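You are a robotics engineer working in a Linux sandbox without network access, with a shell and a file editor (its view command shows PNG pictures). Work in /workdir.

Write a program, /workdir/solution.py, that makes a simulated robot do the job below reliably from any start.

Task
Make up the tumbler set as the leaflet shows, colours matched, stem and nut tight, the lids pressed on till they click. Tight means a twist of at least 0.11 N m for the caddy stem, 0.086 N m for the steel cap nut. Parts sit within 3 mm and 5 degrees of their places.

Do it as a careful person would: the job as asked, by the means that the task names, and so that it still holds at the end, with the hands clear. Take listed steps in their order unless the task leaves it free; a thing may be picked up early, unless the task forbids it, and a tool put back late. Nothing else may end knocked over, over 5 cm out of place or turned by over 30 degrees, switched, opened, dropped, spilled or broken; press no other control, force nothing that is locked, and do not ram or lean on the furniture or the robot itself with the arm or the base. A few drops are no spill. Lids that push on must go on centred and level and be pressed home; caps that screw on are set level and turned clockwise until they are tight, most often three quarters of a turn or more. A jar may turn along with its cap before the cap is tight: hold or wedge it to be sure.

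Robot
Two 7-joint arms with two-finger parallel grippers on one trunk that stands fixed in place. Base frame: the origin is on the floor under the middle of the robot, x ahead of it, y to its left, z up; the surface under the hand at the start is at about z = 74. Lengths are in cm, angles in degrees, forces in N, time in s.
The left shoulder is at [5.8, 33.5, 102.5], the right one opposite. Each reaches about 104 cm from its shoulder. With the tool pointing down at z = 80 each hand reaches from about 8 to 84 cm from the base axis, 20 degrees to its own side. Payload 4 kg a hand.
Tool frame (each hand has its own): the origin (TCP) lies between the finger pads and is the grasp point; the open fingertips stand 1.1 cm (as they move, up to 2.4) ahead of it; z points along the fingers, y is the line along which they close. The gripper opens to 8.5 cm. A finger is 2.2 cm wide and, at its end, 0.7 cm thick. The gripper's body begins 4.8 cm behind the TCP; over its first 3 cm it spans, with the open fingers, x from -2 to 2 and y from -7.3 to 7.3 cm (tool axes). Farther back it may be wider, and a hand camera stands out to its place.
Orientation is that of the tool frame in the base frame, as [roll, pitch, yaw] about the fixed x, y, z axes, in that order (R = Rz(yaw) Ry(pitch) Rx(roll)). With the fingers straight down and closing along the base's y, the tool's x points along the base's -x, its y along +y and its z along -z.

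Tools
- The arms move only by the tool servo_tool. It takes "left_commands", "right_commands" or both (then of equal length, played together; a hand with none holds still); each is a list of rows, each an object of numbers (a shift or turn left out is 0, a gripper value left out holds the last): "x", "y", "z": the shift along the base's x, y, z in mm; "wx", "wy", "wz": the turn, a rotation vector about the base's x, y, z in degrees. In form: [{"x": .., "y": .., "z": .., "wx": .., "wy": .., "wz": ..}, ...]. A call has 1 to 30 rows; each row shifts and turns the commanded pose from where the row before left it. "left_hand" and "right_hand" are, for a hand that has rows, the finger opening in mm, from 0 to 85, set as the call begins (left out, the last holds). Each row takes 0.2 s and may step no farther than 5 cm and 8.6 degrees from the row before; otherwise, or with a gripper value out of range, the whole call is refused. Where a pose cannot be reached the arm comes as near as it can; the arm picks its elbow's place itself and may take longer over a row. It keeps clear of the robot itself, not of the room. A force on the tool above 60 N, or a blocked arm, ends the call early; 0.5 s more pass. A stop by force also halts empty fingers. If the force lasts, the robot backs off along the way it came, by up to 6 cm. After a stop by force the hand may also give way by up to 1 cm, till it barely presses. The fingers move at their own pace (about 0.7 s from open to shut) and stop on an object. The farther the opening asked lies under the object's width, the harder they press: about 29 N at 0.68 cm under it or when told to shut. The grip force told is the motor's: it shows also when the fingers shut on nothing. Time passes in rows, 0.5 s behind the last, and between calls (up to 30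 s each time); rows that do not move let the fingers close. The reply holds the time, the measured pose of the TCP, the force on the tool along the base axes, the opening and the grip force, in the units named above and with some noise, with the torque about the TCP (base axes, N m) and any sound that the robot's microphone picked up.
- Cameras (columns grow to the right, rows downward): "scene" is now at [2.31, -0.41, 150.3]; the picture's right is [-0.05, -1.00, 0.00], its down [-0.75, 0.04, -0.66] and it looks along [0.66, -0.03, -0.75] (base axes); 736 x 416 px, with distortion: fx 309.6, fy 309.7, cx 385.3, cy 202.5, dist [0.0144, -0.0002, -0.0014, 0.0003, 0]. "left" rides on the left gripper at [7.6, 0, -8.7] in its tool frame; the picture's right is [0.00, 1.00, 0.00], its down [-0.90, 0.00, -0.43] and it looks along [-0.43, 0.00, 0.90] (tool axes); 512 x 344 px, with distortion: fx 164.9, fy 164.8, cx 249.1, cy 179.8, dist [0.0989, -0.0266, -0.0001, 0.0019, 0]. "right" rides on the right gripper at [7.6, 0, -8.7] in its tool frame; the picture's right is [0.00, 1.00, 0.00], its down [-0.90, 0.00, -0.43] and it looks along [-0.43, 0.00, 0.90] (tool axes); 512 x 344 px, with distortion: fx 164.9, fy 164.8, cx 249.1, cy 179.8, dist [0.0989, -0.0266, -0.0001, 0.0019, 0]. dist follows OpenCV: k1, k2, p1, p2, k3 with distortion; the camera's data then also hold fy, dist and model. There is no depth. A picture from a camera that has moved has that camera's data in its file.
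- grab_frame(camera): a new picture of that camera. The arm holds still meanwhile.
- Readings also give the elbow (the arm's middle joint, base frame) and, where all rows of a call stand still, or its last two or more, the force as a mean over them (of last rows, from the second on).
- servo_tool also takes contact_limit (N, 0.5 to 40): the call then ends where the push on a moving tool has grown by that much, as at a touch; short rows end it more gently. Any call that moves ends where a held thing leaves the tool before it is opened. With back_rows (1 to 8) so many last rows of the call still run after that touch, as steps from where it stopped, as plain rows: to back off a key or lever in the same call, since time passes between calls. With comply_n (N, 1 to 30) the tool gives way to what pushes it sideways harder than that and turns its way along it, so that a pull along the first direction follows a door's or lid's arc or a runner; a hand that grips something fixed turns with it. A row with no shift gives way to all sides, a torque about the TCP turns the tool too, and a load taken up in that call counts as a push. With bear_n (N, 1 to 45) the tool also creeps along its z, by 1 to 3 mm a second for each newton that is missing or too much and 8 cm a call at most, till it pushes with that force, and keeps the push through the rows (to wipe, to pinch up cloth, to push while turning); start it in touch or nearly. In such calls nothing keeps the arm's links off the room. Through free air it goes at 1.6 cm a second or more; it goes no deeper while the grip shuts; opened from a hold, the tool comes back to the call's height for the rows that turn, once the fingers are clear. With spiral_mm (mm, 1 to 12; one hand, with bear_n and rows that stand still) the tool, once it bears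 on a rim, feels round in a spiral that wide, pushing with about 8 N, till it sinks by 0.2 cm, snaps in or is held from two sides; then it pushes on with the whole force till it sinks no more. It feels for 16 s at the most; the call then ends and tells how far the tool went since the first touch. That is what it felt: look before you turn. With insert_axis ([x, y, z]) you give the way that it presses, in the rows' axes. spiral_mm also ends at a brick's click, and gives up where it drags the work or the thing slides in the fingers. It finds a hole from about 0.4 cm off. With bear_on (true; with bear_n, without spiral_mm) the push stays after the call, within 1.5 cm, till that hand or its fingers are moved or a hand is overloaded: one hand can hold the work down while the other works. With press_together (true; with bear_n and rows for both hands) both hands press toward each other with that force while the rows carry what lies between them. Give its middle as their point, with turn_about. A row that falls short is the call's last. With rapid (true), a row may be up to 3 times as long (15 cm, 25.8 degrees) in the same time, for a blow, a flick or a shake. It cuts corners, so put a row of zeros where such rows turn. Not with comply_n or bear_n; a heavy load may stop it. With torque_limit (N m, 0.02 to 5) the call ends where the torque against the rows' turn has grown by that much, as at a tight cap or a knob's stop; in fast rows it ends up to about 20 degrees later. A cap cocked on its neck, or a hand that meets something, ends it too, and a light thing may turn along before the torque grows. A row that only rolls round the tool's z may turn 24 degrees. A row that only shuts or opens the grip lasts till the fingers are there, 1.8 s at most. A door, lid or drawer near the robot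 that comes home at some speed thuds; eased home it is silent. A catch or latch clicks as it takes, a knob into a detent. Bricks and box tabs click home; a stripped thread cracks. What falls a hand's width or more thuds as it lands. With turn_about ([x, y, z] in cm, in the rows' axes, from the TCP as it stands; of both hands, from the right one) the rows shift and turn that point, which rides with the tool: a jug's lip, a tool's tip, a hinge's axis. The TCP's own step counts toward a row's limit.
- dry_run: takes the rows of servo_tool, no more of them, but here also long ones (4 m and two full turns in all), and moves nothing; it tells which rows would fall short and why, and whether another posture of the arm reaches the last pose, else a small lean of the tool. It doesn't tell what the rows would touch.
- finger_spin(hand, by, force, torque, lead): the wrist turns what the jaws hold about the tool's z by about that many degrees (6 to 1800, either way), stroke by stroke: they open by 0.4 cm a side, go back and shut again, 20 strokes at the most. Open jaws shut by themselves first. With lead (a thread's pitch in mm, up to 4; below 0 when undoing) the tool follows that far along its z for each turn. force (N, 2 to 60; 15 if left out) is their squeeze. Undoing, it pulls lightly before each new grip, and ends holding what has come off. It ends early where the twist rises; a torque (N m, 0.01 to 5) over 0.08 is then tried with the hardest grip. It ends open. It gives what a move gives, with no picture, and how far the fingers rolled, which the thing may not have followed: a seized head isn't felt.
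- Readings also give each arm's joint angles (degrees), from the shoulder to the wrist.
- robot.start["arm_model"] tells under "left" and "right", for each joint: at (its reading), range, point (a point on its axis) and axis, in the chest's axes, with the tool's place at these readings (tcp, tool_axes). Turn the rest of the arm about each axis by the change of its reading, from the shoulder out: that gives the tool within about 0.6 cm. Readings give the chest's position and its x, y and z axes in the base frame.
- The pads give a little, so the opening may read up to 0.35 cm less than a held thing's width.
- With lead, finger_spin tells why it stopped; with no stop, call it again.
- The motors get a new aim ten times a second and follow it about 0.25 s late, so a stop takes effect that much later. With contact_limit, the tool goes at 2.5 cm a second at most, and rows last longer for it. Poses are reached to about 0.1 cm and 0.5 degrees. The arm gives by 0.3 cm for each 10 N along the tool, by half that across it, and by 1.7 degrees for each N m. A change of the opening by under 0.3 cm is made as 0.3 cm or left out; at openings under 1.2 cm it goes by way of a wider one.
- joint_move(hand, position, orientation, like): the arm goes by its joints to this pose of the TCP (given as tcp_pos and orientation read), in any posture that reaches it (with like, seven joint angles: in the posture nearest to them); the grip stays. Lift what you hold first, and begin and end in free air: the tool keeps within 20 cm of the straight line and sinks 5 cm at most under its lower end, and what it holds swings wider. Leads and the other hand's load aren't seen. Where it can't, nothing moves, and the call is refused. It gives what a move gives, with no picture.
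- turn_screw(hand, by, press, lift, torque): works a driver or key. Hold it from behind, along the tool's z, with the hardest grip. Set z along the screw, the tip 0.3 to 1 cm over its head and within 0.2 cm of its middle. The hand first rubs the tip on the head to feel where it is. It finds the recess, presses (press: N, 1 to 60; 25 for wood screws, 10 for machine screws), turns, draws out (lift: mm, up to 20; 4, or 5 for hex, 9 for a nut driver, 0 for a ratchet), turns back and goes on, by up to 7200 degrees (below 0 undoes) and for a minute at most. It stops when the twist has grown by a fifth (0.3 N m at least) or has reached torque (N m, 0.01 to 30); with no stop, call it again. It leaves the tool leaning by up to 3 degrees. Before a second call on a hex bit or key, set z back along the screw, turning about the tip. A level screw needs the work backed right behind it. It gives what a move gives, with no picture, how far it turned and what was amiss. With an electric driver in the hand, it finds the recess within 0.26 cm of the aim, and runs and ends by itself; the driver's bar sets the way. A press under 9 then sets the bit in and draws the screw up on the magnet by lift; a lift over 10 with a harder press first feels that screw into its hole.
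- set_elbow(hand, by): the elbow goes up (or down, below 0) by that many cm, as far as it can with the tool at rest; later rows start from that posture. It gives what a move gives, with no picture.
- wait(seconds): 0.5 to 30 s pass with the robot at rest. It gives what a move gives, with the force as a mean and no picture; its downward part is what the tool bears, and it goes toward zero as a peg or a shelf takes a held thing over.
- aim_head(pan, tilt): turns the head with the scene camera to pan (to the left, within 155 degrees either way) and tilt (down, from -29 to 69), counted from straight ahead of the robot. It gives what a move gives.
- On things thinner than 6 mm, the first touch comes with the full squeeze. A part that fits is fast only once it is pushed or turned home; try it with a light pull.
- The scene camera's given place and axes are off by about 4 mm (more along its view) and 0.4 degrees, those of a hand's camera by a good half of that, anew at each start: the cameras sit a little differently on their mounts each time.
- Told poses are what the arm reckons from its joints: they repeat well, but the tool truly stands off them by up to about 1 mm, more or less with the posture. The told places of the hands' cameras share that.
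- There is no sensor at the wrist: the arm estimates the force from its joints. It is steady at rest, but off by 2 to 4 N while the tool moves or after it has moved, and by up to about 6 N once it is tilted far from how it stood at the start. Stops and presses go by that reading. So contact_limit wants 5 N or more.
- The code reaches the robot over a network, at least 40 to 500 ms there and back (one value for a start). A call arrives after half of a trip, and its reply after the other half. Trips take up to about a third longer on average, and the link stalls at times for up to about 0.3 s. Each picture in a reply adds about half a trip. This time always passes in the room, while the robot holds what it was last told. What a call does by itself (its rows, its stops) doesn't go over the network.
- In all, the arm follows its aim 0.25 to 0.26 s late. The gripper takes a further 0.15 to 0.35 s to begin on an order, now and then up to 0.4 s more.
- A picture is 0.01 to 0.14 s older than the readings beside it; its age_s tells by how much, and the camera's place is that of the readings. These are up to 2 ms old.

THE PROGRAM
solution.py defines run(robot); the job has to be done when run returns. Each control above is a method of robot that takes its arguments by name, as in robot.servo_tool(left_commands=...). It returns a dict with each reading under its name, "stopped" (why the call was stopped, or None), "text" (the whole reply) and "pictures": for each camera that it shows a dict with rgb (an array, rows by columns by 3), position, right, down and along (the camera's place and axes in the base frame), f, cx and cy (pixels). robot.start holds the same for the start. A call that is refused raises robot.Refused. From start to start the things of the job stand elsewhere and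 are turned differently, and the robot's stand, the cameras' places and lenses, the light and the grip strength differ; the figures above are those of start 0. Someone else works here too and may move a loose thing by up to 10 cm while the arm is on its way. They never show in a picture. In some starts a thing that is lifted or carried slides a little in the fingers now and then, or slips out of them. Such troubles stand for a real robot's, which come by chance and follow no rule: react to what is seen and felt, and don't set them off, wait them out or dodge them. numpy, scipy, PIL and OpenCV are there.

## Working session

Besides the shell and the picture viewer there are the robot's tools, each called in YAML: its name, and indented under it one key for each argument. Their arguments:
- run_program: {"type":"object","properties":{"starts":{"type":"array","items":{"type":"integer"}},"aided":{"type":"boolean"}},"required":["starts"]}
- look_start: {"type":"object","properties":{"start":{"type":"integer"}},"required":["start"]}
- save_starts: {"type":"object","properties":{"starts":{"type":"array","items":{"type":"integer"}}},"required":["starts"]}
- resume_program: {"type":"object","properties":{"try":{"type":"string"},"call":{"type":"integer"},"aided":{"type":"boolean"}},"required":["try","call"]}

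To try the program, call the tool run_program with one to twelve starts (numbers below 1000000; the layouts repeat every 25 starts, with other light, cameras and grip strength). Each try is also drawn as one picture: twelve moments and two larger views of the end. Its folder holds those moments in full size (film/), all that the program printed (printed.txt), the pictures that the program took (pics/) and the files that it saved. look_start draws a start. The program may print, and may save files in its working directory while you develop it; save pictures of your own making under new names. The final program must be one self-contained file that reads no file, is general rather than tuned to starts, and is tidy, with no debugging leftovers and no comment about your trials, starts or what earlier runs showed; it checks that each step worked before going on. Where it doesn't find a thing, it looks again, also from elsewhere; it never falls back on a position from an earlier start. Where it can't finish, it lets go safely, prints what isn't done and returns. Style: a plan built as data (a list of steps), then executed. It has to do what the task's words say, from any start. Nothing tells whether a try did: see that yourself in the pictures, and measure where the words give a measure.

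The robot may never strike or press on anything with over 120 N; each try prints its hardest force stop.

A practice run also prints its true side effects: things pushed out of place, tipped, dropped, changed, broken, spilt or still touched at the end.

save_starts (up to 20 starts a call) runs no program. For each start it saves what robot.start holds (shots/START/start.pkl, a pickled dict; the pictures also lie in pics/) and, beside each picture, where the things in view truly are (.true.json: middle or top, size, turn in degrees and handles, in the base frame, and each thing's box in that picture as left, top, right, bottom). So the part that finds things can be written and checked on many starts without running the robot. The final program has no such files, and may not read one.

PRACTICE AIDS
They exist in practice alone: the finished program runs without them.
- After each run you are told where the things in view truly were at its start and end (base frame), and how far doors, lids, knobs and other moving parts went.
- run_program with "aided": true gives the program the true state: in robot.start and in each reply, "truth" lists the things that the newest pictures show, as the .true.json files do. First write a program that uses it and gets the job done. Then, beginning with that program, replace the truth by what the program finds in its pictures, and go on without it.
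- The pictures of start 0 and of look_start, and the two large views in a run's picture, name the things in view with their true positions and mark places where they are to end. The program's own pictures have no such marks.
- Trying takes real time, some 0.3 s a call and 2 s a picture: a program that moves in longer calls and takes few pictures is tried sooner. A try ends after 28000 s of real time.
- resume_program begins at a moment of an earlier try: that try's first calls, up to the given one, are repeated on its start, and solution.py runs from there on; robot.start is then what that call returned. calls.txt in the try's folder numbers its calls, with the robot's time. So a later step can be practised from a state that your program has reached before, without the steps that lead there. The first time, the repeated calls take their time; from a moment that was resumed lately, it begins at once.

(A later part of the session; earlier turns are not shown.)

```bash
cd /workdir && sed -n 155,790p src/60_job.py
```

```text
    def __init__(self, robot):
        self.link = Link(robot)
        self.arms = [Arm(self.link, side) for side in ("left", "right")]
        self.bench = Bench()
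        self.failed_calibrations = 0

    # -- moving about

    def way(self, arm, choices, rise):
        """The corners of a free way to `rise` above the first of the stances that a hand can get to, or None."""
        room, goals = self.bench.room(arm.load), [stance.raised(rise) for stance in choices]
        goals = [goal for goal in goals
                 if arm.chain.ease(goal) > 0 and abs(arm.chain.roll(goal)) < 166 and room.gap(arm.hand, goal) > 0.05]
        return next(filter(None, (room.route(arm.hand, Stance.of(arm.aim), goal) for goal in goals[:4])), None)

    def go(self, arm, choices, rise=0.0):
        """Take a hand to `rise` above the first of the stances that it can get to; returns that stance."""
        for other in self.arms:
            if other is not arm or other.flipped and not other.load:
                self.park(other)
        corners = self.way(arm, choices, rise)
        LOG("route", arm.side, corners and [c.values.round().astype(int).tolist() for c in corners])
        if corners is None:
            raise Trouble(f"the {arm.side} hand finds no free way")
        arm.sweep(corners)
        arm.settle(corners[-1], within=0.3)
        return arm.near_turn(corners[-1].raised(-rise))

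    def park(self, arm):
        """Take a hand aside, out of the other's way and the scene camera's view, and into its usual posture."""
        def follow_route(goal):
            corners = self.bench.room(arm.load).route(arm.hand, Stance.of(arm.aim), goal)
            if corners:
                arm.sweep(corners)

        parked = Stance(np.array(PARKED) * [1, arm.chain.outward, 1], 180 + 45 * arm.chain.outward, 0)
        if arm.flipped and arm.pose.pos[2] < 99:
            follow_route(replace(arm.stance, pos=np.r_[arm.pose.pos[:2] - [3, 0], PARKED[2]], lean=0, bank=0))
        elif not arm.flipped and np.linalg.norm(arm.pose.pos - parked.pos) > 3:
            follow_route(parked)
        if arm.flipped or np.linalg.norm(arm.pose.pos - parked.pos) > 3:
            if arm.pose.pos[2] < 99:
                raise Trouble(f"the {arm.side} hand finds no way aside")
            arm.swing_to(parked, PARKED_JOINTS)

    def set_jaws(self, arm, widths, stance):
        """Set an empty hand to the first of some openings for which there is room, both here and at a stance."""
        room = self.bench.room()
        for width in widths:
            if all(min(room.hand_gap(at, width)) > 0.25 for at in (arm.stance, stance)):
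                return arm.jaws(width)

    def nearest_arm(self, place):
        return min(self.arms, key=lambda arm: flat(arm.pose.pos - place))

    def arm_for(self, place):
        """The arm that holds something, else the one on whose side a place is."""
        return min(self.arms, key=lambda arm: (not arm.load, flat(arm.chain.shoulder - place)))

    # -- looking over the table

    def scene_view(self):
        for arm in self.arms:
            self.park(arm)
        return View(self.link.picture("scene"))

    def survey(self):
        """Take in the whole table from the head; if the caddy does not show from there, the hands look for it."""
        bench = self.bench = Bench()
        view = self.scene_view()
        if not (bench.place_caddy(view) or any(bench.place_caddy(self.look_down(arm, 0.0)) for arm in self.arms)):
            raise Trouble("the caddy is not to be seen")
        for arm in self.arms:
            tray = find_tray(view, bench.caddy, arm.chain.outward)
            if tray:
                bench.trays[arm.side] = tray
        bench.place_holders(view)
        bench.search(view)
        bench.fill_stands()

    def calibrate(self, arm):
        """Find how the hand's camera sits on its mount, from several views of the caddy's rings."""
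        caddy, views, higher = self.bench.caddy, [], self.failed_calibrations % 3
        inward = unit((arm.chain.shoulder - caddy.pose.pos) * [1, 1, 0])
        for height, swing, lean in CALIBRATION_VIEWS:
            above, azimuth = caddy.pose.pos + UP * (height + higher), 180 + arm.chain.outward * swing
            self.go(arm, [Stance(above + back * inward, azimuth, lean) for back in (2, 5, 8, 11)])
            views.append(arm.look())
        fit = measure_mount(views, caddy)
        LOG("calibrate", arm.side, fit.pose.pos - caddy.pose.pos, round(fit.support, 2))
        if fit.support < 0.8:
            self.failed_calibrations += 1
            raise Trouble("the caddy's rings are not where they were seen")
        arm.mount, arm.balance = views[0].told.inverse() @ views[0].pose, views[0].balance
        return Pose(np.r_[fit.pose.pos[:2], CADDY_TOP], turn(UP * fit.pose.yaw))

    def look_down(self, arm, y):
        """A view of the table from high above a place along it."""
        self.go(arm, [Stance(np.array([x, y + aside * arm.chain.outward, 100.0]), 180 + 15 * arm.chain.outward, 12)
                      for aside, x in grid([0, 8, 16], [63, 58, 53])])
        return arm.look()

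    def look_over(self, arm):
        """Look down on an arm's side of the table and place what stands there."""
        bench = self.bench
        tray = bench.trays.get(arm.side)
        middle = tray.pos[1] if tray else bench.caddy.pose.pos[1] + 28 * arm.chain.outward
        view = self.look_down(arm, middle)
        tray = find_tray(view, bench.caddy, arm.chain.outward)
        if tray:
            bench.trays[arm.side] = tray
            bench.place_holders(view)
        for part in bench.loose():
            if part.kind not in ("straw", "pin") and not part.studied and abs(part.pose.pos[1] - middle) < 30:
                bench.sighted(view, bench.identify(view, part), 1.8)
        bench.note_moves(view)
        bench.search(view)
        return view

    def get_bearings(self):
        """Find the kit, calibrate the hand cameras on it, and draw the caddy near."""
        left, right = self.arms
        self.survey()
        bench, pose = self.bench, self.calibrate(right)
        shift = pose.pos - bench.caddy.pose.pos
        for part in bench.loose():
            part.pose = part.pose.shifted(shift)
        bench.trays = {side: tray.shifted(shift) for side, tray in bench.trays.items()}
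        bench.caddy.pose = pose
        view = self.look_over(right)
        bench.fill_stands()
        bench.part("nut").pose = bench.glinting(view)
        self.draw_caddy_near(right)
        self.calibrate(left)
        self.look_over(left)
        LOG("missing", [part.name for part in bench.parts if part.pose is None])

    def check_caddy(self, arm):
        view = arm.look()
        if not self.bench.caddy_sighted(view):
            raise Trouble("the caddy is not where it was")
        return view

    def draw_caddy_near(self, arm):
        """Pinch the wood between the near wells and slide the caddy to where the hands reach over it upright."""
        caddy = self.bench.caddy

        def pinch():
            return Stance.aimed(caddy.pose.place([-4.4, 0, -0.7]), tip_reach(4.1), 180 + caddy.pose.yaw, lean)

        if caddy.pose.pos[0] < WORKING_X + 1.5:
            return
        lean = 20 if caddy.parts else 0
        arm.jaws(5.3)
        self.go(arm, [pinch()], LIFT)
        self.check_caddy(arm)
        stance, shift = pinch(), np.array([WORKING_X - caddy.pose.pos[0], 0, 0])
        arm.settle(stance.raised(1.5), 0.15)
        arm.glide(stance, 0.5, contact_limit=8)
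        arm.jaws(3.3)
        arm.glide(stance.shifted(shift), 0.8)
        arm.jaws(5.3)
        caddy.move_to(caddy.pose.shifted(shift))
        arm.settle(stance.shifted(shift).raised(5), 0.3)
        self.check_caddy(arm)

    # -- finding what has gone from its place

    def lookouts(self, part):
        """Views of the table: from above where a part was last seen or the caddy, over each side, and from the head."""
        place = self.bench.caddy.pose.pos if part.last_seen is None else part.last_seen
        yield self.look_down(self.arm_for(place), place[1])
        for arm in self.arms:
            yield self.look_over(arm)
        yield self.scene_view()

    def viewpoints(self, arm, place, azimuth, height):
        """Easy stances, about so high above a place, from which a hand sees it from about an azimuth; the best first.

        The lower the hand, the more it leans, so as to see things from the side.
        """
        stances = [Stance.aimed(place, (height + more) / math.cos(math.radians(lean)), azimuth + swing, lean)
                   for more, swing, lean in grid([0, 5, 10], steps(30, 15), steps(30, 15))]
        stances = [stance for stance in stances if arm.chain.ease(stance) > 1.5 and abs(arm.chain.roll(stance)) < 145]
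        found = reaches(self.bench.room(), arm, stances, OPEN, 0, place)
        slant = 15 if height > 7 else 30
        found.sort(key=lambda entry: entry[1].pos[2] / 15 + abs(entry[1].lean - slant) / 80 - entry[0])
        return [stance for _, stance in found]

    def look_round(self, place, height):
        """The arm that best gets round a place, and its views from up to three sides."""
        def sides_for(arm):
            sides = (self.viewpoints(arm, place, 180 + side * arm.chain.outward, height) for side in (0, 120, -120))
            return list(filter(None, sides))

        arm, sides = max(((arm, sides_for(arm)) for arm in self.arms),
                         key=lambda entry: len(entry[1]) - flat(entry[0].chain.shoulder - place) / 200)
        views = []
        for choices in sides:
            if self.way(arm, choices, 0):
                self.go(arm, choices)
                if arm.width < OPEN - 0.3:
                    arm.jaws(OPEN)
                views.append(arm.look())
        return arm, views

    def tell_ends(self, arm, part, views):
        """Make sure which end of a cup is open, if need be by looking along it, and put its pose right."""
        others = self.bench.things(part)
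        for along in sorted((part.pose.axis, -part.pose.axis), key=lambda along: along[0]):
            if abs(top_is_open(views, part, others)) < 0.05:
                choices = self.viewpoints(arm, part.middle + along * part.shape.height / 2, bearing_of(along), 6)
                if choices:
                    self.go(arm, choices)
                    views.append(arm.look())
        LOG("   ends", round(top_is_open(views, part, others), 2), len(views), low=True)
        if top_is_open(views, part, others) < 0:
            part.pose = measure_anyhow(views, part, [part.flipped], others).pose

    def study(self, part, place):
        """Measure the part at a place from several sides, however it lies; returns whether it is there."""
        guess, height, views = Pose(place), part.shape.height + 3, []
        for _ in range(2):
            arm, more = self.look_round(place, max(height, 6 if part.kind == "nut" else 8))
            views += more
            if not views:
                return False
            fit = self.bench.measure_fallen(views, part, place, guess)
            found = replace(part, pose=fit.pose)
            LOG("study", part.name, place, found.middle, fit.pose.axis, round(fit.support, 2), fit.points, len(views), low=True)
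            if not fit.good or flat(found.middle - place) < 3.5 and part.kind != "straw":
                break
            guess, place = fit.pose, np.r_[found.middle[:2], place[2]]
            height = found.skin()[:, 2].max() + 4 - place[2]
        if not (fit.good and (fit.support > 0.55 or part.elusive) and self.bench.room().admits(found, views)):
            return False
        part.pose, part.studied = fit.pose, True
        if part.kind in CUPS:
            self.tell_ends(arm, part, views)
        elif part.kind == "grip" and fit.pose.tilt > 90:
            part.pose = part.flipped
        return True

    def find(self, part, seat=None):
        """Look for a part that has no pose: on its seat if it was last seen over that, then wherever its colour shows.

        The nut may have stayed anywhere on the grip. It shows badly on its thread, but is felt there when gripped.
        """
        bench, tried = self.bench, []
        if seat is not None and part.last_seen is not None and part.last_seen[2] > seat[2]:
            apart = flat(part.last_seen - seat)
            if apart < (4 if part.kind == "nut" else 2) and self.study(part, seat):
                return
            if apart < 2 and part.kind == "nut":
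                part.pose = Pose(seat + UP * FITTINGS[part.kind].proud)
                return
        for view in self.lookouts(part):
            bench.note_moves(view)
            for place in bench.likely_places(view, part):
                if part.pose is None and all(flat(place - other) > 3 for other in tried):
                    tried.append(place)
                    self.study(part, place)
            if part.pose:
                return
        part.elusive = True

    def find_caddy_again(self):
        bench = self.bench
        view = self.look_down(self.arm_for(bench.caddy.pose.pos), bench.caddy.pose.pos[1])
        if not bench.caddy_sighted(view):
            before, found = bench.caddy.pose, find_caddy(view)
            bench.caddy.move_to(found.pose if found else before)
            if not bench.caddy_sighted(view):
                bench.caddy.move_to(before)
                raise Trouble("the caddy is not to be found")

    # -- picking up and putting down

    def reachable(self, arm, part, stances, width, place, rise, roll):
        """The stances at which a hand can take or leave a part on a place, as (merit, stance), the best first."""
        stacked = [other for other in self.bench.parts if other.pose and flat(other.pose.pos - place) < 1.0]
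        return reaches(self.bench.room(part, *stacked), arm, stances, width, rise,
                       place + UP * min(FITTINGS[part.kind].top, rise), roll)

    def takings(self, arm, part, hold, pose, roll=USUAL_ROLL):
        """The reachable stances round its axis that get a hold on a part at a pose; those that failed count less."""
        level = turn(UP * bearing_of(pose.axis)) @ turn([0, pose.tilt, 0])
        stances = [Stance.of(Pose(pose.pos, level @ turn(UP * spin)) @ hold.inverse()) for spin in range(0, 360, 10)]
        width = opening(replace(part, studied=part.studied and pose is part.pose))
        found = [(merit - sum(stance.apart(other) < 2.5 for other in part.fumbled), stance)
                 for merit, stance in self.reachable(arm, part, stances, width, pose.pos, LIFT, roll)]
        return sorted(found, key=lambda entry: -entry[0])

    def leavings(self, arm, part, hold, place, rise, tilt=0.0, roll=USUAL_ROLL):
        """The reachable stances in which a held part touches down on a place."""
        stances = [Stance.holding(hold, part.shape.resting(place, azimuth, tilt), azimuth)
                   for azimuth in range(0, 360, 10)]
< truncated lines 298-382 >
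...rt.studied:
            freedom = Freedom((0.2, 0.2, 0.05, 1, 1, 1), pivot=UP * part.shape.height / 2)
            fit = measure([view], part, before, freedom, bench.things(part))
            part.pose, seen = fit.pose if fit.good else before, fit.support > 0.3 or fit.points < 20
        elif part.kind == "straw":
            fit = measure([view], part, before, Freedom((1, 1, 0.001, 2, 2, 0.001)), bench.things(part), 0.5)
            part.pose, seen = fit.pose, fit.good
        else:
            support = bench.sighted(view, part) or bench.sighted(view, part, 11.0, 0.75)
            seen = support > (0 if part.kind == "nut" or flat(part.pose.pos - before.pos) > 1.0 else 0.5)
        LOG("sight", part.name, part.pose.pos - before.pos, round(part.pose.tilt, 1), round(locals().get("support") or locals().get("fit", Fit(0, 0, 0)).support, 2), low=flat(part.pose.pos - before.pos) > 0.6 or not seen)
        if not seen:
            part.lose()
        return seen and flat(part.pose.pos - before.pos) < 1.0

    def grip(self, arm, part, stance):
        """Come down to a stance and shut the jaws on a part; if that fails, the part has to be looked at again."""
        fitting = FITTINGS[part.kind]
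        try:
            arm.jaws(opening(part))
            arm.glide(stance.raised(0.5), 0.6, contact_limit=10)
            if arm.pose.pos[2] > stance.pos[2] + 0.9:
                raise Trouble(f"the fingers met something on their way to the {part.name}")
            arm.settle(stance)
            arm.jaws(0)
            LOG("grip", part.name, arm.side, stance.values, arm.width, arm.read("grasp_force"), low=part.studied)
            if not fitting.diameter - fitting.give - 0.45 < arm.width < fitting.diameter + 0.3:
                part.misread += (part.pose,)
                raise Trouble(f"the jaws missed the {part.name}")
        except Trouble:
            part.fumbled += (stance,)
            part.lose()
            raise

    def grip_crosswise(self, arm, part, hold, stance):
        """Grip a part anew at right angles, which centres it between the pads both ways; returns the new stance."""
        part.pose = stance.pose @ hold
        arm.jaws(opening(part))
        arm.rise(LIFT)
        stances = [other for _, other in self.takings(arm, part, hold, part.pose, arm.read("joint angles")[6])]
        stances.sort(key=lambda other: abs(other.pose.rot[:, 1] @ stance.pose.rot[:, 1]) // 0.25)
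        stance = self.go(arm, stances, LIFT)
        self.grip(arm, part, stance)
        return stance

    def pick(self, part, arm, hold, stances):
        """Take a part from one of the stances and lift it, unless it turns out to have been moved."""
        fitting, before = FITTINGS[part.kind], part.pose
        self.set_jaws(arm, (OPEN, opening(part)), stances[0].raised(LIFT))
        stance = self.go(arm, stances, LIFT)
        if not self.sight_before_taking(arm, part):
            return
        stance = arm.near_turn(Stance.of(part.pose @ before.inverse() @ stance.pose))
        if part.kind == "straw" and part.pose.tilt > 60:
            room = self.bench.room(part)
            deeper = next(stance.raised(-more) for more in (0.25, 0.12, 0.0)
                          if not more or min(room.hand_gap(stance.raised(-more), opening(part))) > 0.15)
            stance, hold = deeper, deeper.pose.inverse() @ stance.pose @ hold
        spread = (0.2, 0.03, 0.2, 0.3, 2.0) if part.studied else (0.3, 0.03, 0.001, 0.001, 0.001)
        self.grip(arm, part, stance)
        if part.kind == "nut" and abs(lean_of(hold)) < 1:
            jaws, stance = stance.pose.rot[:, 1], self.grip_crosswise(arm, part, hold, stance)
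            spread = (0.03 + 0.3 * abs(jaws @ stance.pose.rot[:, 1]), 0.03, 0.001, 0.001, 0.001)
        part.squash = min(1.0, (arm.width + 0.1) / fitting.diameter) if part.kind == "boot" else 1.0
        arm.load, arm.hold, arm.held_width, part.turned = part, arm.pose.inverse() @ stance.pose @ hold, arm.width, 0.0
        arm.hold.pos[1] = 0.0
        fit = self.measure_load(arm, arm.look(), spread, slid=part.studied)
        if part.studied and fit.support < 0.28 and fit.points >= 40:
            self.let_go(arm, None, opening(part))
            raise Trouble(f"the {part.name} is not between the pads as it should be")
        arm.play(stance.line_to(stance.raised(1.0), 0.3) + stance.raised(1.0).line_to(stance.raised(LIFT), 0.6))

    def drags(self, part):
        """The ways to draw a lying part along its length with the shut fingertips, as (arm, stances, shift).

        Those that lead away from the caddy come first, and of them the long ones.
        """
        room, along = self.bench.room(part), unit(part.pose.axis * [1, 1, 0])
        along *= math.copysign(1, along @ (part.middle - self.bench.caddy.pose.pos))
        for shift in along * grid([1, -1], DRAGS).prod(axis=1)[:, None]:
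            moved = replace(part, pose=part.pose.shifted(shift))
            if moved.middle[0] > TABLE_FRONT + 2 and room.part_gap(moved) > -0.5:
                for arm, height in product(self.arms, np.linspace(0.7, part.shape.height - 0.7, 11)):
                    top = part.pose.place(UP * height) + UP * part.shape.radius
                    stances = [stance for stance in pressing_stances(top, 0, (0, 15, 35, 55))
                               if all(room.hand_gap(stance.shifted(share * shift), 0)[0] > 0.3 for share in (0, 1, 0.5))
                               and arm.chain.ease(stance.shifted(shift)) > 0]
                    yield arm, [stance for _, stance in reaches(room, arm, stances, 0, 2.0, top)], shift

    def drag_out(self, part):
        """Drag a slender part out of a narrow place, after which it has to be found again; returns whether it can."""
        for arm, stances, shift in self.drags(part):
            if stances:
                arm.jaws(0)
            if self.way(arm, stances, 2.0):
                arm.glide(self.go(arm, stances, 2.0).raised(-0.6), 0.15, contact_limit=5)
                LOG("drag", part.name, arm.side, arm.stance.values, shift, low=True)
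                arm.glide(arm.stance.shifted(shift), 0.3, bear_n=DRAG_PRESS, insert_axis=[0, 0, -1])
                part.pose = part.pose.shifted(shift)
                part.lose()
                arm.rise(2.0)
                return True
        return False

    def fish_out(self, nut, well):
        """Lift the nut out of the well with this middle.

        The fingers fit in beside it only if it lies in the middle. It gets there when the jaws shut just above the rim,
        one way and then the other.
        """
        arm, fitting, mouth = self.arm_for(well), FITTINGS["nut"], 2 * WELL_RADIUS + 0.2
        stances = [Stance.holding(fitting.hold(lean), Pose(well + UP * (0.15 - fitting.lowest)), azimuth)
                   for lean, azimuth in grid([10, 14, 18], range(0, 360, 10))]
        stances = [stance for _, stance in self.reachable(arm, nut, stances, mouth, well, LIFT, USUAL_ROLL)]
        pairs = [(one, other) for one, other in permutations(stances, 2)
                 if abs(math.cos(math.radians(one.azimuth - other.azimuth))) < 0.4]
        nut.lose()
        if not pairs:
            raise Trouble("no hand gets at the nut in its well")
        for stance in min(pairs, key=lambda pair: pair[0].lean + pair[1].lean):
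            arm.jaws(mouth)
            stance = self.go(arm, [stance], LIFT)
            arm.glide(stance.raised(0.3), 0.5, contact_limit=8)
            arm.settle(stance)
            arm.jaws(fitting.diameter - 0.3)
            LOG("fish", arm.side, stance.values, arm.width, low=True)
        arm.jaws(fitting.diameter + 0.55)
        arm.glide(stance.raised(0.1 - WELL_DEPTH), 0.15, contact_limit=6)
        arm.jaws(0)
        LOG("fished", arm.pose.pos - stance.pos, arm.width, low=True)
        if arm.width < fitting.diameter - 0.6:
            raise Trouble("the jaws missed the nut in its well")
        nut.pose = Pose(well - UP * WELL_DEPTH)
        arm.load, arm.hold, arm.held_width = nut, arm.pose.inverse() @ nut.pose, arm.width
        arm.rise(LIFT)

    def make_room(self, part, shifted):
        """Pick up a neighbour of a part that is not among those `shifted` already; returns whether there is one."""
        for other in sorted(self.bench.loose(part, *shifted), key=lambda other: flat(other.middle - part.middle)):
            if other.kind in FITTINGS and not other.shape.slender and flat(other.middle - part.middle) < ELBOW_ROOM - 2:
                choice = self.choose_detour(other)
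                if choice:
                    self.pick(other, *choice)
                    return True
        return False

    def take(self, part, goal, rise, shifted):
        """Pick a part up, if possible so that it can go straight to the goal.

        If it is hemmed in, come down a little beside it, so that the jaws draw it clear; or drag it out; or make room.
        """
        well = min(self.bench.caddy.pose.place(WELLS), key=lambda well: flat(well - part.middle))
        if part.kind == "nut" and flat(well - part.middle) < WELL_RADIUS:
            return self.fish_out(part, well)
        pose, choice = part.pose, self.choose_grasp(part, part.pose, goal, rise)
        for aside in (0, 0.4, -0.4) if part.studied and 60 < pose.tilt < 120 else (0,):
            part.pose = pose.shifted(aside * unit(np.cross(UP, pose.axis)))
            choice, part.pose = choice or self.choose_detour(part), pose
        if choice:
            self.pick(part, *choice)
        elif not (part.shape.slender and 60 < pose.tilt < 120 and self.drag_out(part) or self.make_room(part, shifted)):
            part.lose()
            raise Trouble(f"neither hand can take the {part.name}")

    def can_deliver(self, arm, goal, rise):
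        """Whether a hand holds its part in a way that is fit for putting it in, and can get to the goal with it."""
        return (FITTINGS[arm.load.kind].serves(arm.hold)
                and self.way(arm, [stance for _, stance in self.leavings(arm, arm.load, arm.hold, goal, rise)], rise))

    def fetch(self, part, goal, rise):
        """Get a part into a hand that can take it to the goal and return that arm; None if it turns out to be there."""
        shifted = []
        for _ in range(20):
            arm = next((arm for arm in self.arms if arm.load), None)
            if arm and arm.load is not part:
                shifted.append(arm.load)
                self.put_down(arm, lambda pose: part.pose is None or flat(pose.pos - part.middle) > ELBOW_ROOM)
            elif arm and self.can_deliver(arm, goal, rise):
                return arm
            elif arm:
                part.shunted += (arm.side,)
                self.put_down(arm, lambda pose: self.choose_grasp(part, pose, goal, rise))
            elif part.pose is None:
                self.find(part, goal)
                if part.pose is None:
                    raise Trouble(f"the {part.name} is not to be found")
            elif self.bench.lost():
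                other = self.bench.lost()[0]
                self.find(other)
                other.last_seen = None
            elif np.linalg.norm(part.pose.pos - goal - UP * FITTINGS[part.kind].proud) < 0.4 and part.pose.tilt < 4:
                return None
            else:
                self.take(part, goal, rise, shifted)
        raise Trouble(f"the {part.name} does not get into a hand")

    def measure_load(self, arm, view, spread=(0.1, 0.03, 0.1, 0.3, 1.0), slid=False):
        """Measure how the held part sits between the pads: along them, across them, in height and in tilt.

        If it may have `slid`, it is also looked for farther from where it sat; but not a straw, which is seen too much
        along its length for that.
        """
        part, tool = arm.load, view.hand[0]
        freedom, others = between_pads(part, tool, spread), self.bench.things(part, self.bench.caddy)
        fit = measure([view], part, part.pose, freedom, others)
        LOG("load", part.name, round(fit.support, 2), fit.points, (fit.pose.pos - part.pose.pos) @ freedom.axes, round(fit.pose.tilt, 2), low=np.linalg.norm(fit.pose.pos - part.pose.pos) > 0.25 or not fit.good)
        if slid and part.kind != "straw":
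            slides = grid(steps(0.9, 0.15), [0], np.arange(-1.5, 0.7, 0.15), [0], steps(16, 1), [0])
            start = best_match([view], part, part.pose, slides, freedom, others)[0]
            far = measure([view], part, start, replace(freedom, spread=(0.3, 0.03, 0.3, 0.3, 3, 0.001)), others)
            LOG("  far", round(far.support, 2), far.points, (far.pose.pos - part.pose.pos) @ freedom.axes, round(far.pose.tilt, 2), low=far.support > fit.support + 0.15)
            fit = far if far.support > max(fit.support + 0.2, 0.55) and far.points >= 50 else fit
        if fit.good:
            part.pose, arm.hold = fit.pose, tool.inverse() @ fit.pose
        return fit

    def let_go(self, arm, foot, width=None):
        """Open the jaws and leave the part standing on a place; without one, it has to be found again."""
        part, arm.load = arm.load, None
        part.lose()
        if foot is not None:
            part.pose = Pose(foot)
        arm.jaws(width or opening(part))

    def put_down(self, arm, suits=lambda pose: True):
        """Set the held part down on a free spot, if possible upright and in a pose that suits."""
        def suitable(spot, tilt, stances):
            return suits(part.shape.resting(spot, stances[0].azimuth, tilt) if part.shape.slender else Pose(spot))

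        part = arm.load
        landings = (landing for side in resting_sides(part) for fussy in (True, False)
                    for landing in islice(self.landings(arm, part, arm.hold, side), 40)
                    if not fussy or suitable(*landing))
        spot, tilt, stances = next((landing for landing in landings if self.way(arm, landing[2], HOVER)), [None] * 3)
        if spot is None:
            raise Trouble(f"there is no place to set the {part.name} down")
        azimuth = self.go(arm, stances, HOVER).azimuth
        self.measure_load(arm, arm.look(), slid=True)
        stance = Stance.holding(arm.hold, part.shape.resting(spot, azimuth, tilt), azimuth)
        LOG("put down", part.name, spot, round(tilt), stance.values, low=True)
        arm.settle(stance.raised(HOVER), 0.15)
        arm.glide(stance.raised(-0.8), 0.1, contact_limit=5)
        part.pose = arm.pose @ arm.hold
        self.let_go(arm, np.r_[part.pose.pos[:2], spot[2]] if abs(tilt) < 30 and part.kind != "nut" else None)
        arm.rise(LIFT)

    # -- fitting

    def fitted(self, kind, well):
        """The part of a kind that is fitted at a well, or in the middle if that is None."""
        caddy = self.bench.caddy
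        middle = caddy.pose.pos if well is None else caddy.pose.place(WELLS[well])
        return next((part for part in caddy.parts if part.kind == kind and flat(part.pose.pos - middle) < 2), None)

    def seat(self, kind, well):
```

View /tmp/m.png

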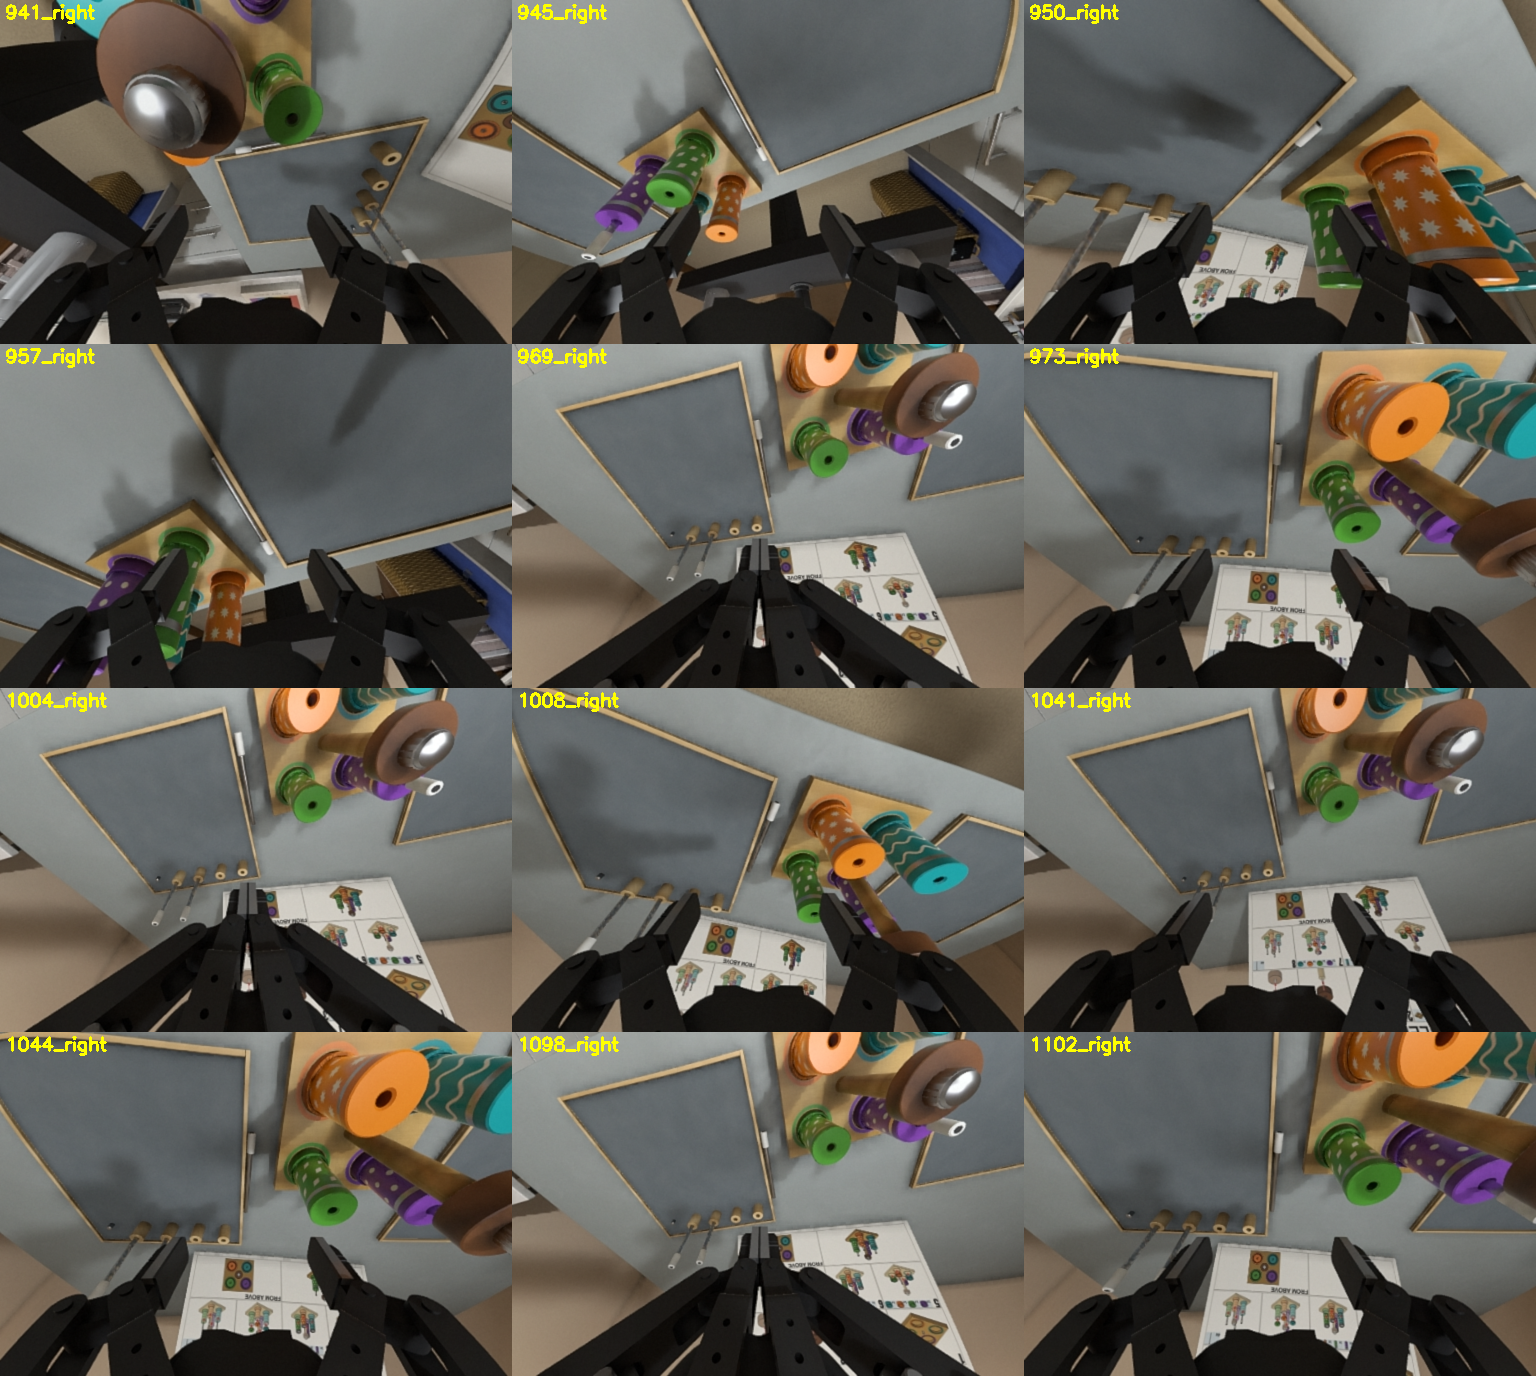

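```bash
cd /workdir && cp solution.py dev/solution_final.py && cp -r src dev/src_074 && cat dev/build.sh dev/tail_run.py; echo ------; cat dev/tail_exp.py; echo -----; ls -t dev/e*.py | head -8; for f in $(ls -t dev/e[0-9_]*.py | head -4); do echo "## $f"; cat $f; done; cat dev/ed.py
```

```text
#!/bin/bash
# usage: build.sh [tail files...]   (no tails: final build, LOG lines stripped)
cd /workdir
if [ $# -eq 0 ]; then cat src/[0-9]*.py | grep -v '^ *LOG(' > solution.py; else cat src/[0-9]*.py "$@" > solution.py; fi
python -m py_compile solution.py
cat src/[0-9]*.py | grep -oE '^(def|class) \w+' | sort | uniq -d | sed 's/^/DUPLICATE /'
python -m pyflakes solution.py 2>/dev/null | head

# ---------------- dev helpers -----------------
import pickle, time, io, os
np.set_printoptions(precision=2, suppress=True, linewidth=200)
_LOG = open('log.txt', 'a'); _print = print; ROBOT = [object()]; Link.n = 0; CLOCK = [0]
def LOG(*a, low=False):
    _print('!' if low else ' ', Link.n, round(CLOCK[0]), *a, file=_LOG, flush=True)
def print(*a):
    LOG('PRINT', *a, low=True); _print(Link.n, *[str(x)[:150] for x in a])
_call = Link.call
def _logged(self, control, **k):
    r = _call(self, control, **k); Link.n += 1; CLOCK[0] = r.get('clock', CLOCK[0])
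    if control != 'grab_frame':
        h = k.get('hand') or ('left' if 'left_commands' in k else 'right')
        extra = [l for l in r['text'].split('\n') if not l.startswith(('clock', 'left_', 'right_', 'chest', 'head', 'truth')) and 'joints allow' not in l]
        opts = {a: b for a, b in k.items() if not a.endswith('commands') and a not in ('hand', 'like', 'position', 'orientation')}
        txt = '|'.join(extra).replace('; the commanded pose now lies on the row\'s line, as far along as the tool got', '').replace('the force on the tool changed by as much as was asked', 'touch')[:170]
        LOG('    .', control[:5], h[0], opts or '', r[h + '_tcp_pos'], 'F', r[h + '_force'], 'w', r[h + '_width'], r[h + '_grasp_force'], txt, low=bool(txt) and not txt.endswith(('touch', 'snap')))
    return r
Link.call = _logged
KINDS = ('Job', 'Bench', 'Arm', 'Link', 'Chain', 'Pose', 'Part', 'Caddy', 'Stance', 'View', 'Band')
class _P(pickle.Pickler):
    def persistent_id(self, o):
        if o is ROBOT[0]: return 'robot'
        if isinstance(o, type) and globals().get(o.__name__) is o and o.__name__ in KINDS: return o.__name__
class _U(pickle.Unpickler):
    def persistent_load(self, n): return ROBOT[0] if n == 'robot' else globals()[n]
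def dump(o, name):
    with open(name, 'wb') as f: _P(f).dump(o)
def undump(name):
    with open(name, 'rb') as f: return _U(f).load()
def checkpoint(job, tag):
    job.link.readings.pop('pictures', None); job.n = Link.n; dump(job, f'ck_{tag}.pkl'); LOG('CHECKPOINT', tag)
def restore(robot, path):
    ROBOT[0] = robot; job = undump('/workdir/runs/' + path); Link.n = job.n; JOB[0] = job; return job
JOB = [None]; _look = Arm.look
def _saved_look(arm):
    v = _look(arm)
    dump(dict(pic=arm.link.readings['pictures'][arm.side], mount=arm.mount, balance=arm.balance, hand=v.hand, bench=JOB[0].bench, load=arm.load, hold=arm.hold, truth=arm.link.readings.get('truth')), f'v{Link.n:03d}.pkl')
    return v
Arm.look = _saved_look
_carry_out = carry_out
def carry_out(job, step):
    JOB[0] = job; ROBOT[0] = job.link.robot; k = make_plan().index(step)
    checkpoint(job, f'{k:02d}'); LOG('STEP', k, step.aim, 'cpu', round(time.process_time()))
    return _carry_out(job, step)
def go_on(robot, path, last=99):
    job = restore(robot, path)
    for step in make_plan()[int(path[-6:-4]):last + 1]:
        if not carry_out(job, step): print('gave up'); break
    return job

_study = Job.study
def _logged_study(job, part, place):
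    r = _study(job, part, place)
    for t in job.link.readings.get('truth') or []:
        if part.kind in t['name'] and (part.colour in t['name'] or part.colour not in COLOURS): LOG('   truth', t['centre'], t.get('tilt'), low=True)
    return r
Job.study = _logged_study
------

# ---------------- dev helpers -----------------
import pickle, time
from PIL import Image
np.set_printoptions(precision=2, suppress=True, linewidth=170)
_call = Link.call
VERB = [True]
def _logged(self, control, **k):
    r = _call(self, control, **k)
    Link.n = getattr(Link, 'n', 0) + 1
    if control != 'grab_frame':
        h = k.get('hand') or ('left' if 'left_commands' in k else 'right')
        extra = [l for l in r['text'].split('\n') if not l.startswith(('clock', 'left_', 'right_', 'chest', 'head')) and 'joints allow' not in l]
        opts = {a: b for a, b in k.items() if not a.endswith('commands') and a != 'hand'}
        if control == 'joint_move': opts = {}
        if (opts and VERB[0]) or extra or VERB[0] > 1:
            print(Link.n, r['clock'], control[:5], h[0], opts, r[h + '_tcp_pos'], 'F', r[h + '_force'], 'T', r[h + '_wrist_torque'], 'w', r[h + '_width'], r[h + '_grasp_force'], '|'.join(extra).replace('; the commanded pose now lies on the row\'s line, as far along as the tool got', '')[:170])
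    return r
Link.call = _logged

import sys, io, os, types
class _P(pickle.Pickler):
    def persistent_id(self, o):
        if o is ROBOT[0]: return 'robot'
        if isinstance(o, type) and globals().get(o.__name__) is o and o.__name__ in KINDS: return o.__name__
class _U(pickle.Unpickler):
    def persistent_load(self, n): return ROBOT[0] if n == 'robot' else globals()[n]
KINDS = ('Job', 'Bench', 'Arm', 'Link', 'Chain', 'Pose', 'Part', 'Caddy', 'Stance', 'View')
ROBOT = [object()]
def dump(o, name):
    with open(name, 'wb') as f: _P(f).dump(o)
def undump(name):
    with open(name, 'rb') as f: return _U(f).load()
def checkpoint(job, tag):
    job.link.readings.pop('pictures', None)
    job.n = Link.n; dump(job, f'ck_{tag}.pkl'); print('CHECKPOINT', tag, 'call', Link.n)
def restore(robot, path):
    ROBOT[0] = robot; job = undump('/workdir/runs/' + path); Link.n = job.n; return job
_look = Job.look
def _saved_look(self, arm):
    v = _look(self, arm)
    dump(dict(pic=self.link.readings['pictures'][arm.side], mount=arm.mount, balance=arm.balance, hand=v.hand, bench=self.bench, load=arm.load, hold=arm.hold), f'v{Link.n:03d}.pkl')
    return v
Job.look = _saved_look
-----
dev/endm.py
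dev/e_well.py
dev/e_tonut.py
dev/e_blind.py
dev/e_slid.py
dev/e_first.py
dev/e_giveup.py
dev/e_cast.py
## dev/e_well.py
# dev only: lets the nut go once over a well; runs the plan up to the nut
_insert = Job.insert; DONE = []
def _dropping_insert(job, arm, well, rise):
    part = arm.load
    if part.kind != 'nut' or DONE: return _insert(job, arm, well, rise)
    DONE.append(1); rnd = np.random.default_rng(7 + int(100 * job.link.robot.start['left_tcp_pos'][0]))
    for k in rnd.permutation(4):
        off = rnd.uniform(-1, 1, 3) * [0.9, 0.9, 0]; h = rnd.choice([0.6, 2.0, 5.0])
        place = job.bench.caddy.pose.place(WELLS[k]) + off + UP * h
        hold = arm.hold
        st = [s for _, s in job.leavings(arm, part, hold, place, 2.0)]
        if st and job.way(arm, st, 0):
            job.go(arm, st); break
    else:
        LOG('NO WELL', low=True); return _insert(job, arm, well, rise)
    arm.jaws(3.2); part.pose = arm.pose @ arm.hold; arm.load = None
    LOG('DROP', k, place, off, h, low=True)
    part.lose(); arm.stay(4)
    raise Trouble(f'the {part.name} slipped out (on purpose)')
Job.insert = _dropping_insert
def run(robot):
    job, plan = Job(robot), make_plan()
    for step in plan[:5]:
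        if not carry_out(job, step):
            print('gave up'); return
    print('nut is on')
## dev/e_tonut.py

def run(robot):
    job, plan = Job(robot), make_plan()
    for step in plan[:5]:
        if not carry_out(job, step):
            print('gave up'); return
    print('nut is on')
## dev/e_blind.py

_find_caddy, _measure_mount, CALLS = find_caddy, measure_mount, [0]
def find_caddy(view):
    if view.hand is None:
        print('injected: head does not see the caddy'); return None
    c = _find_caddy(view); print('hand sees', c and c.pose.pos); return c
def measure_mount(views, caddy):
    fit = _measure_mount(views, caddy); CALLS[0] += 1
    print('mount support', round(fit.support, 2), [round(v.told.pos[2], 1) for v in views])
    if CALLS[0] <= 2: fit.support = 0.1
    return fit
def run(robot):
    job, plan = Job(robot), make_plan()
    for step in plan[:2]:
        if not carry_out(job, step):
            print('gave up'); return
    print('first steps done', job.bench.caddy.colours, [p.name for p in job.bench.parts if p.pose is None])
## dev/e_slid.py

# the first stem and the straws are believed to sit higher in the fingers than they do
_pick = Job.pick
def _slid_pick(job, part, arm, hold, stances):
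    _pick(job, part, arm, hold, stances)
    job.slid = getattr(job, 'slid', {'stem': [SLIDES[which(job.link.robot)]], 'straw': [0.9, 1.3, 0.6, 1.1]})
    if arm.load and job.slid.get(part.kind):
        by = job.slid[part.kind].pop(0); arm.hold = arm.hold @ Pose(UP * by); LOG('INJECT', part.kind, by, low=True)
Job.pick = _slid_pick
SLIDES = (0.45, 0.7, 0.9, 1.2)
def which(robot):
    return int(abs(robot.start['left_tcp_pos'][0]) * 100 + 0.5) % 4
def sub(f, a, b):
    s=open(f).read(); assert s.count(a)==1, (f, a, s.count(a)); open(f,'w').write(s.replace(a,b))
def between(f, a, b, new):
    s=open(f).read(); i=s.index(a); j=s.index(b,i) if b else len(s); open(f,'w').write(s[:i]+new+s[j:])
H,V,A,R,B,J,P=['/workdir/src/'+n+'.py' for n in ('10_head','20_vision','30_arm','40_room','50_bench','60_job','70_plan')]
```

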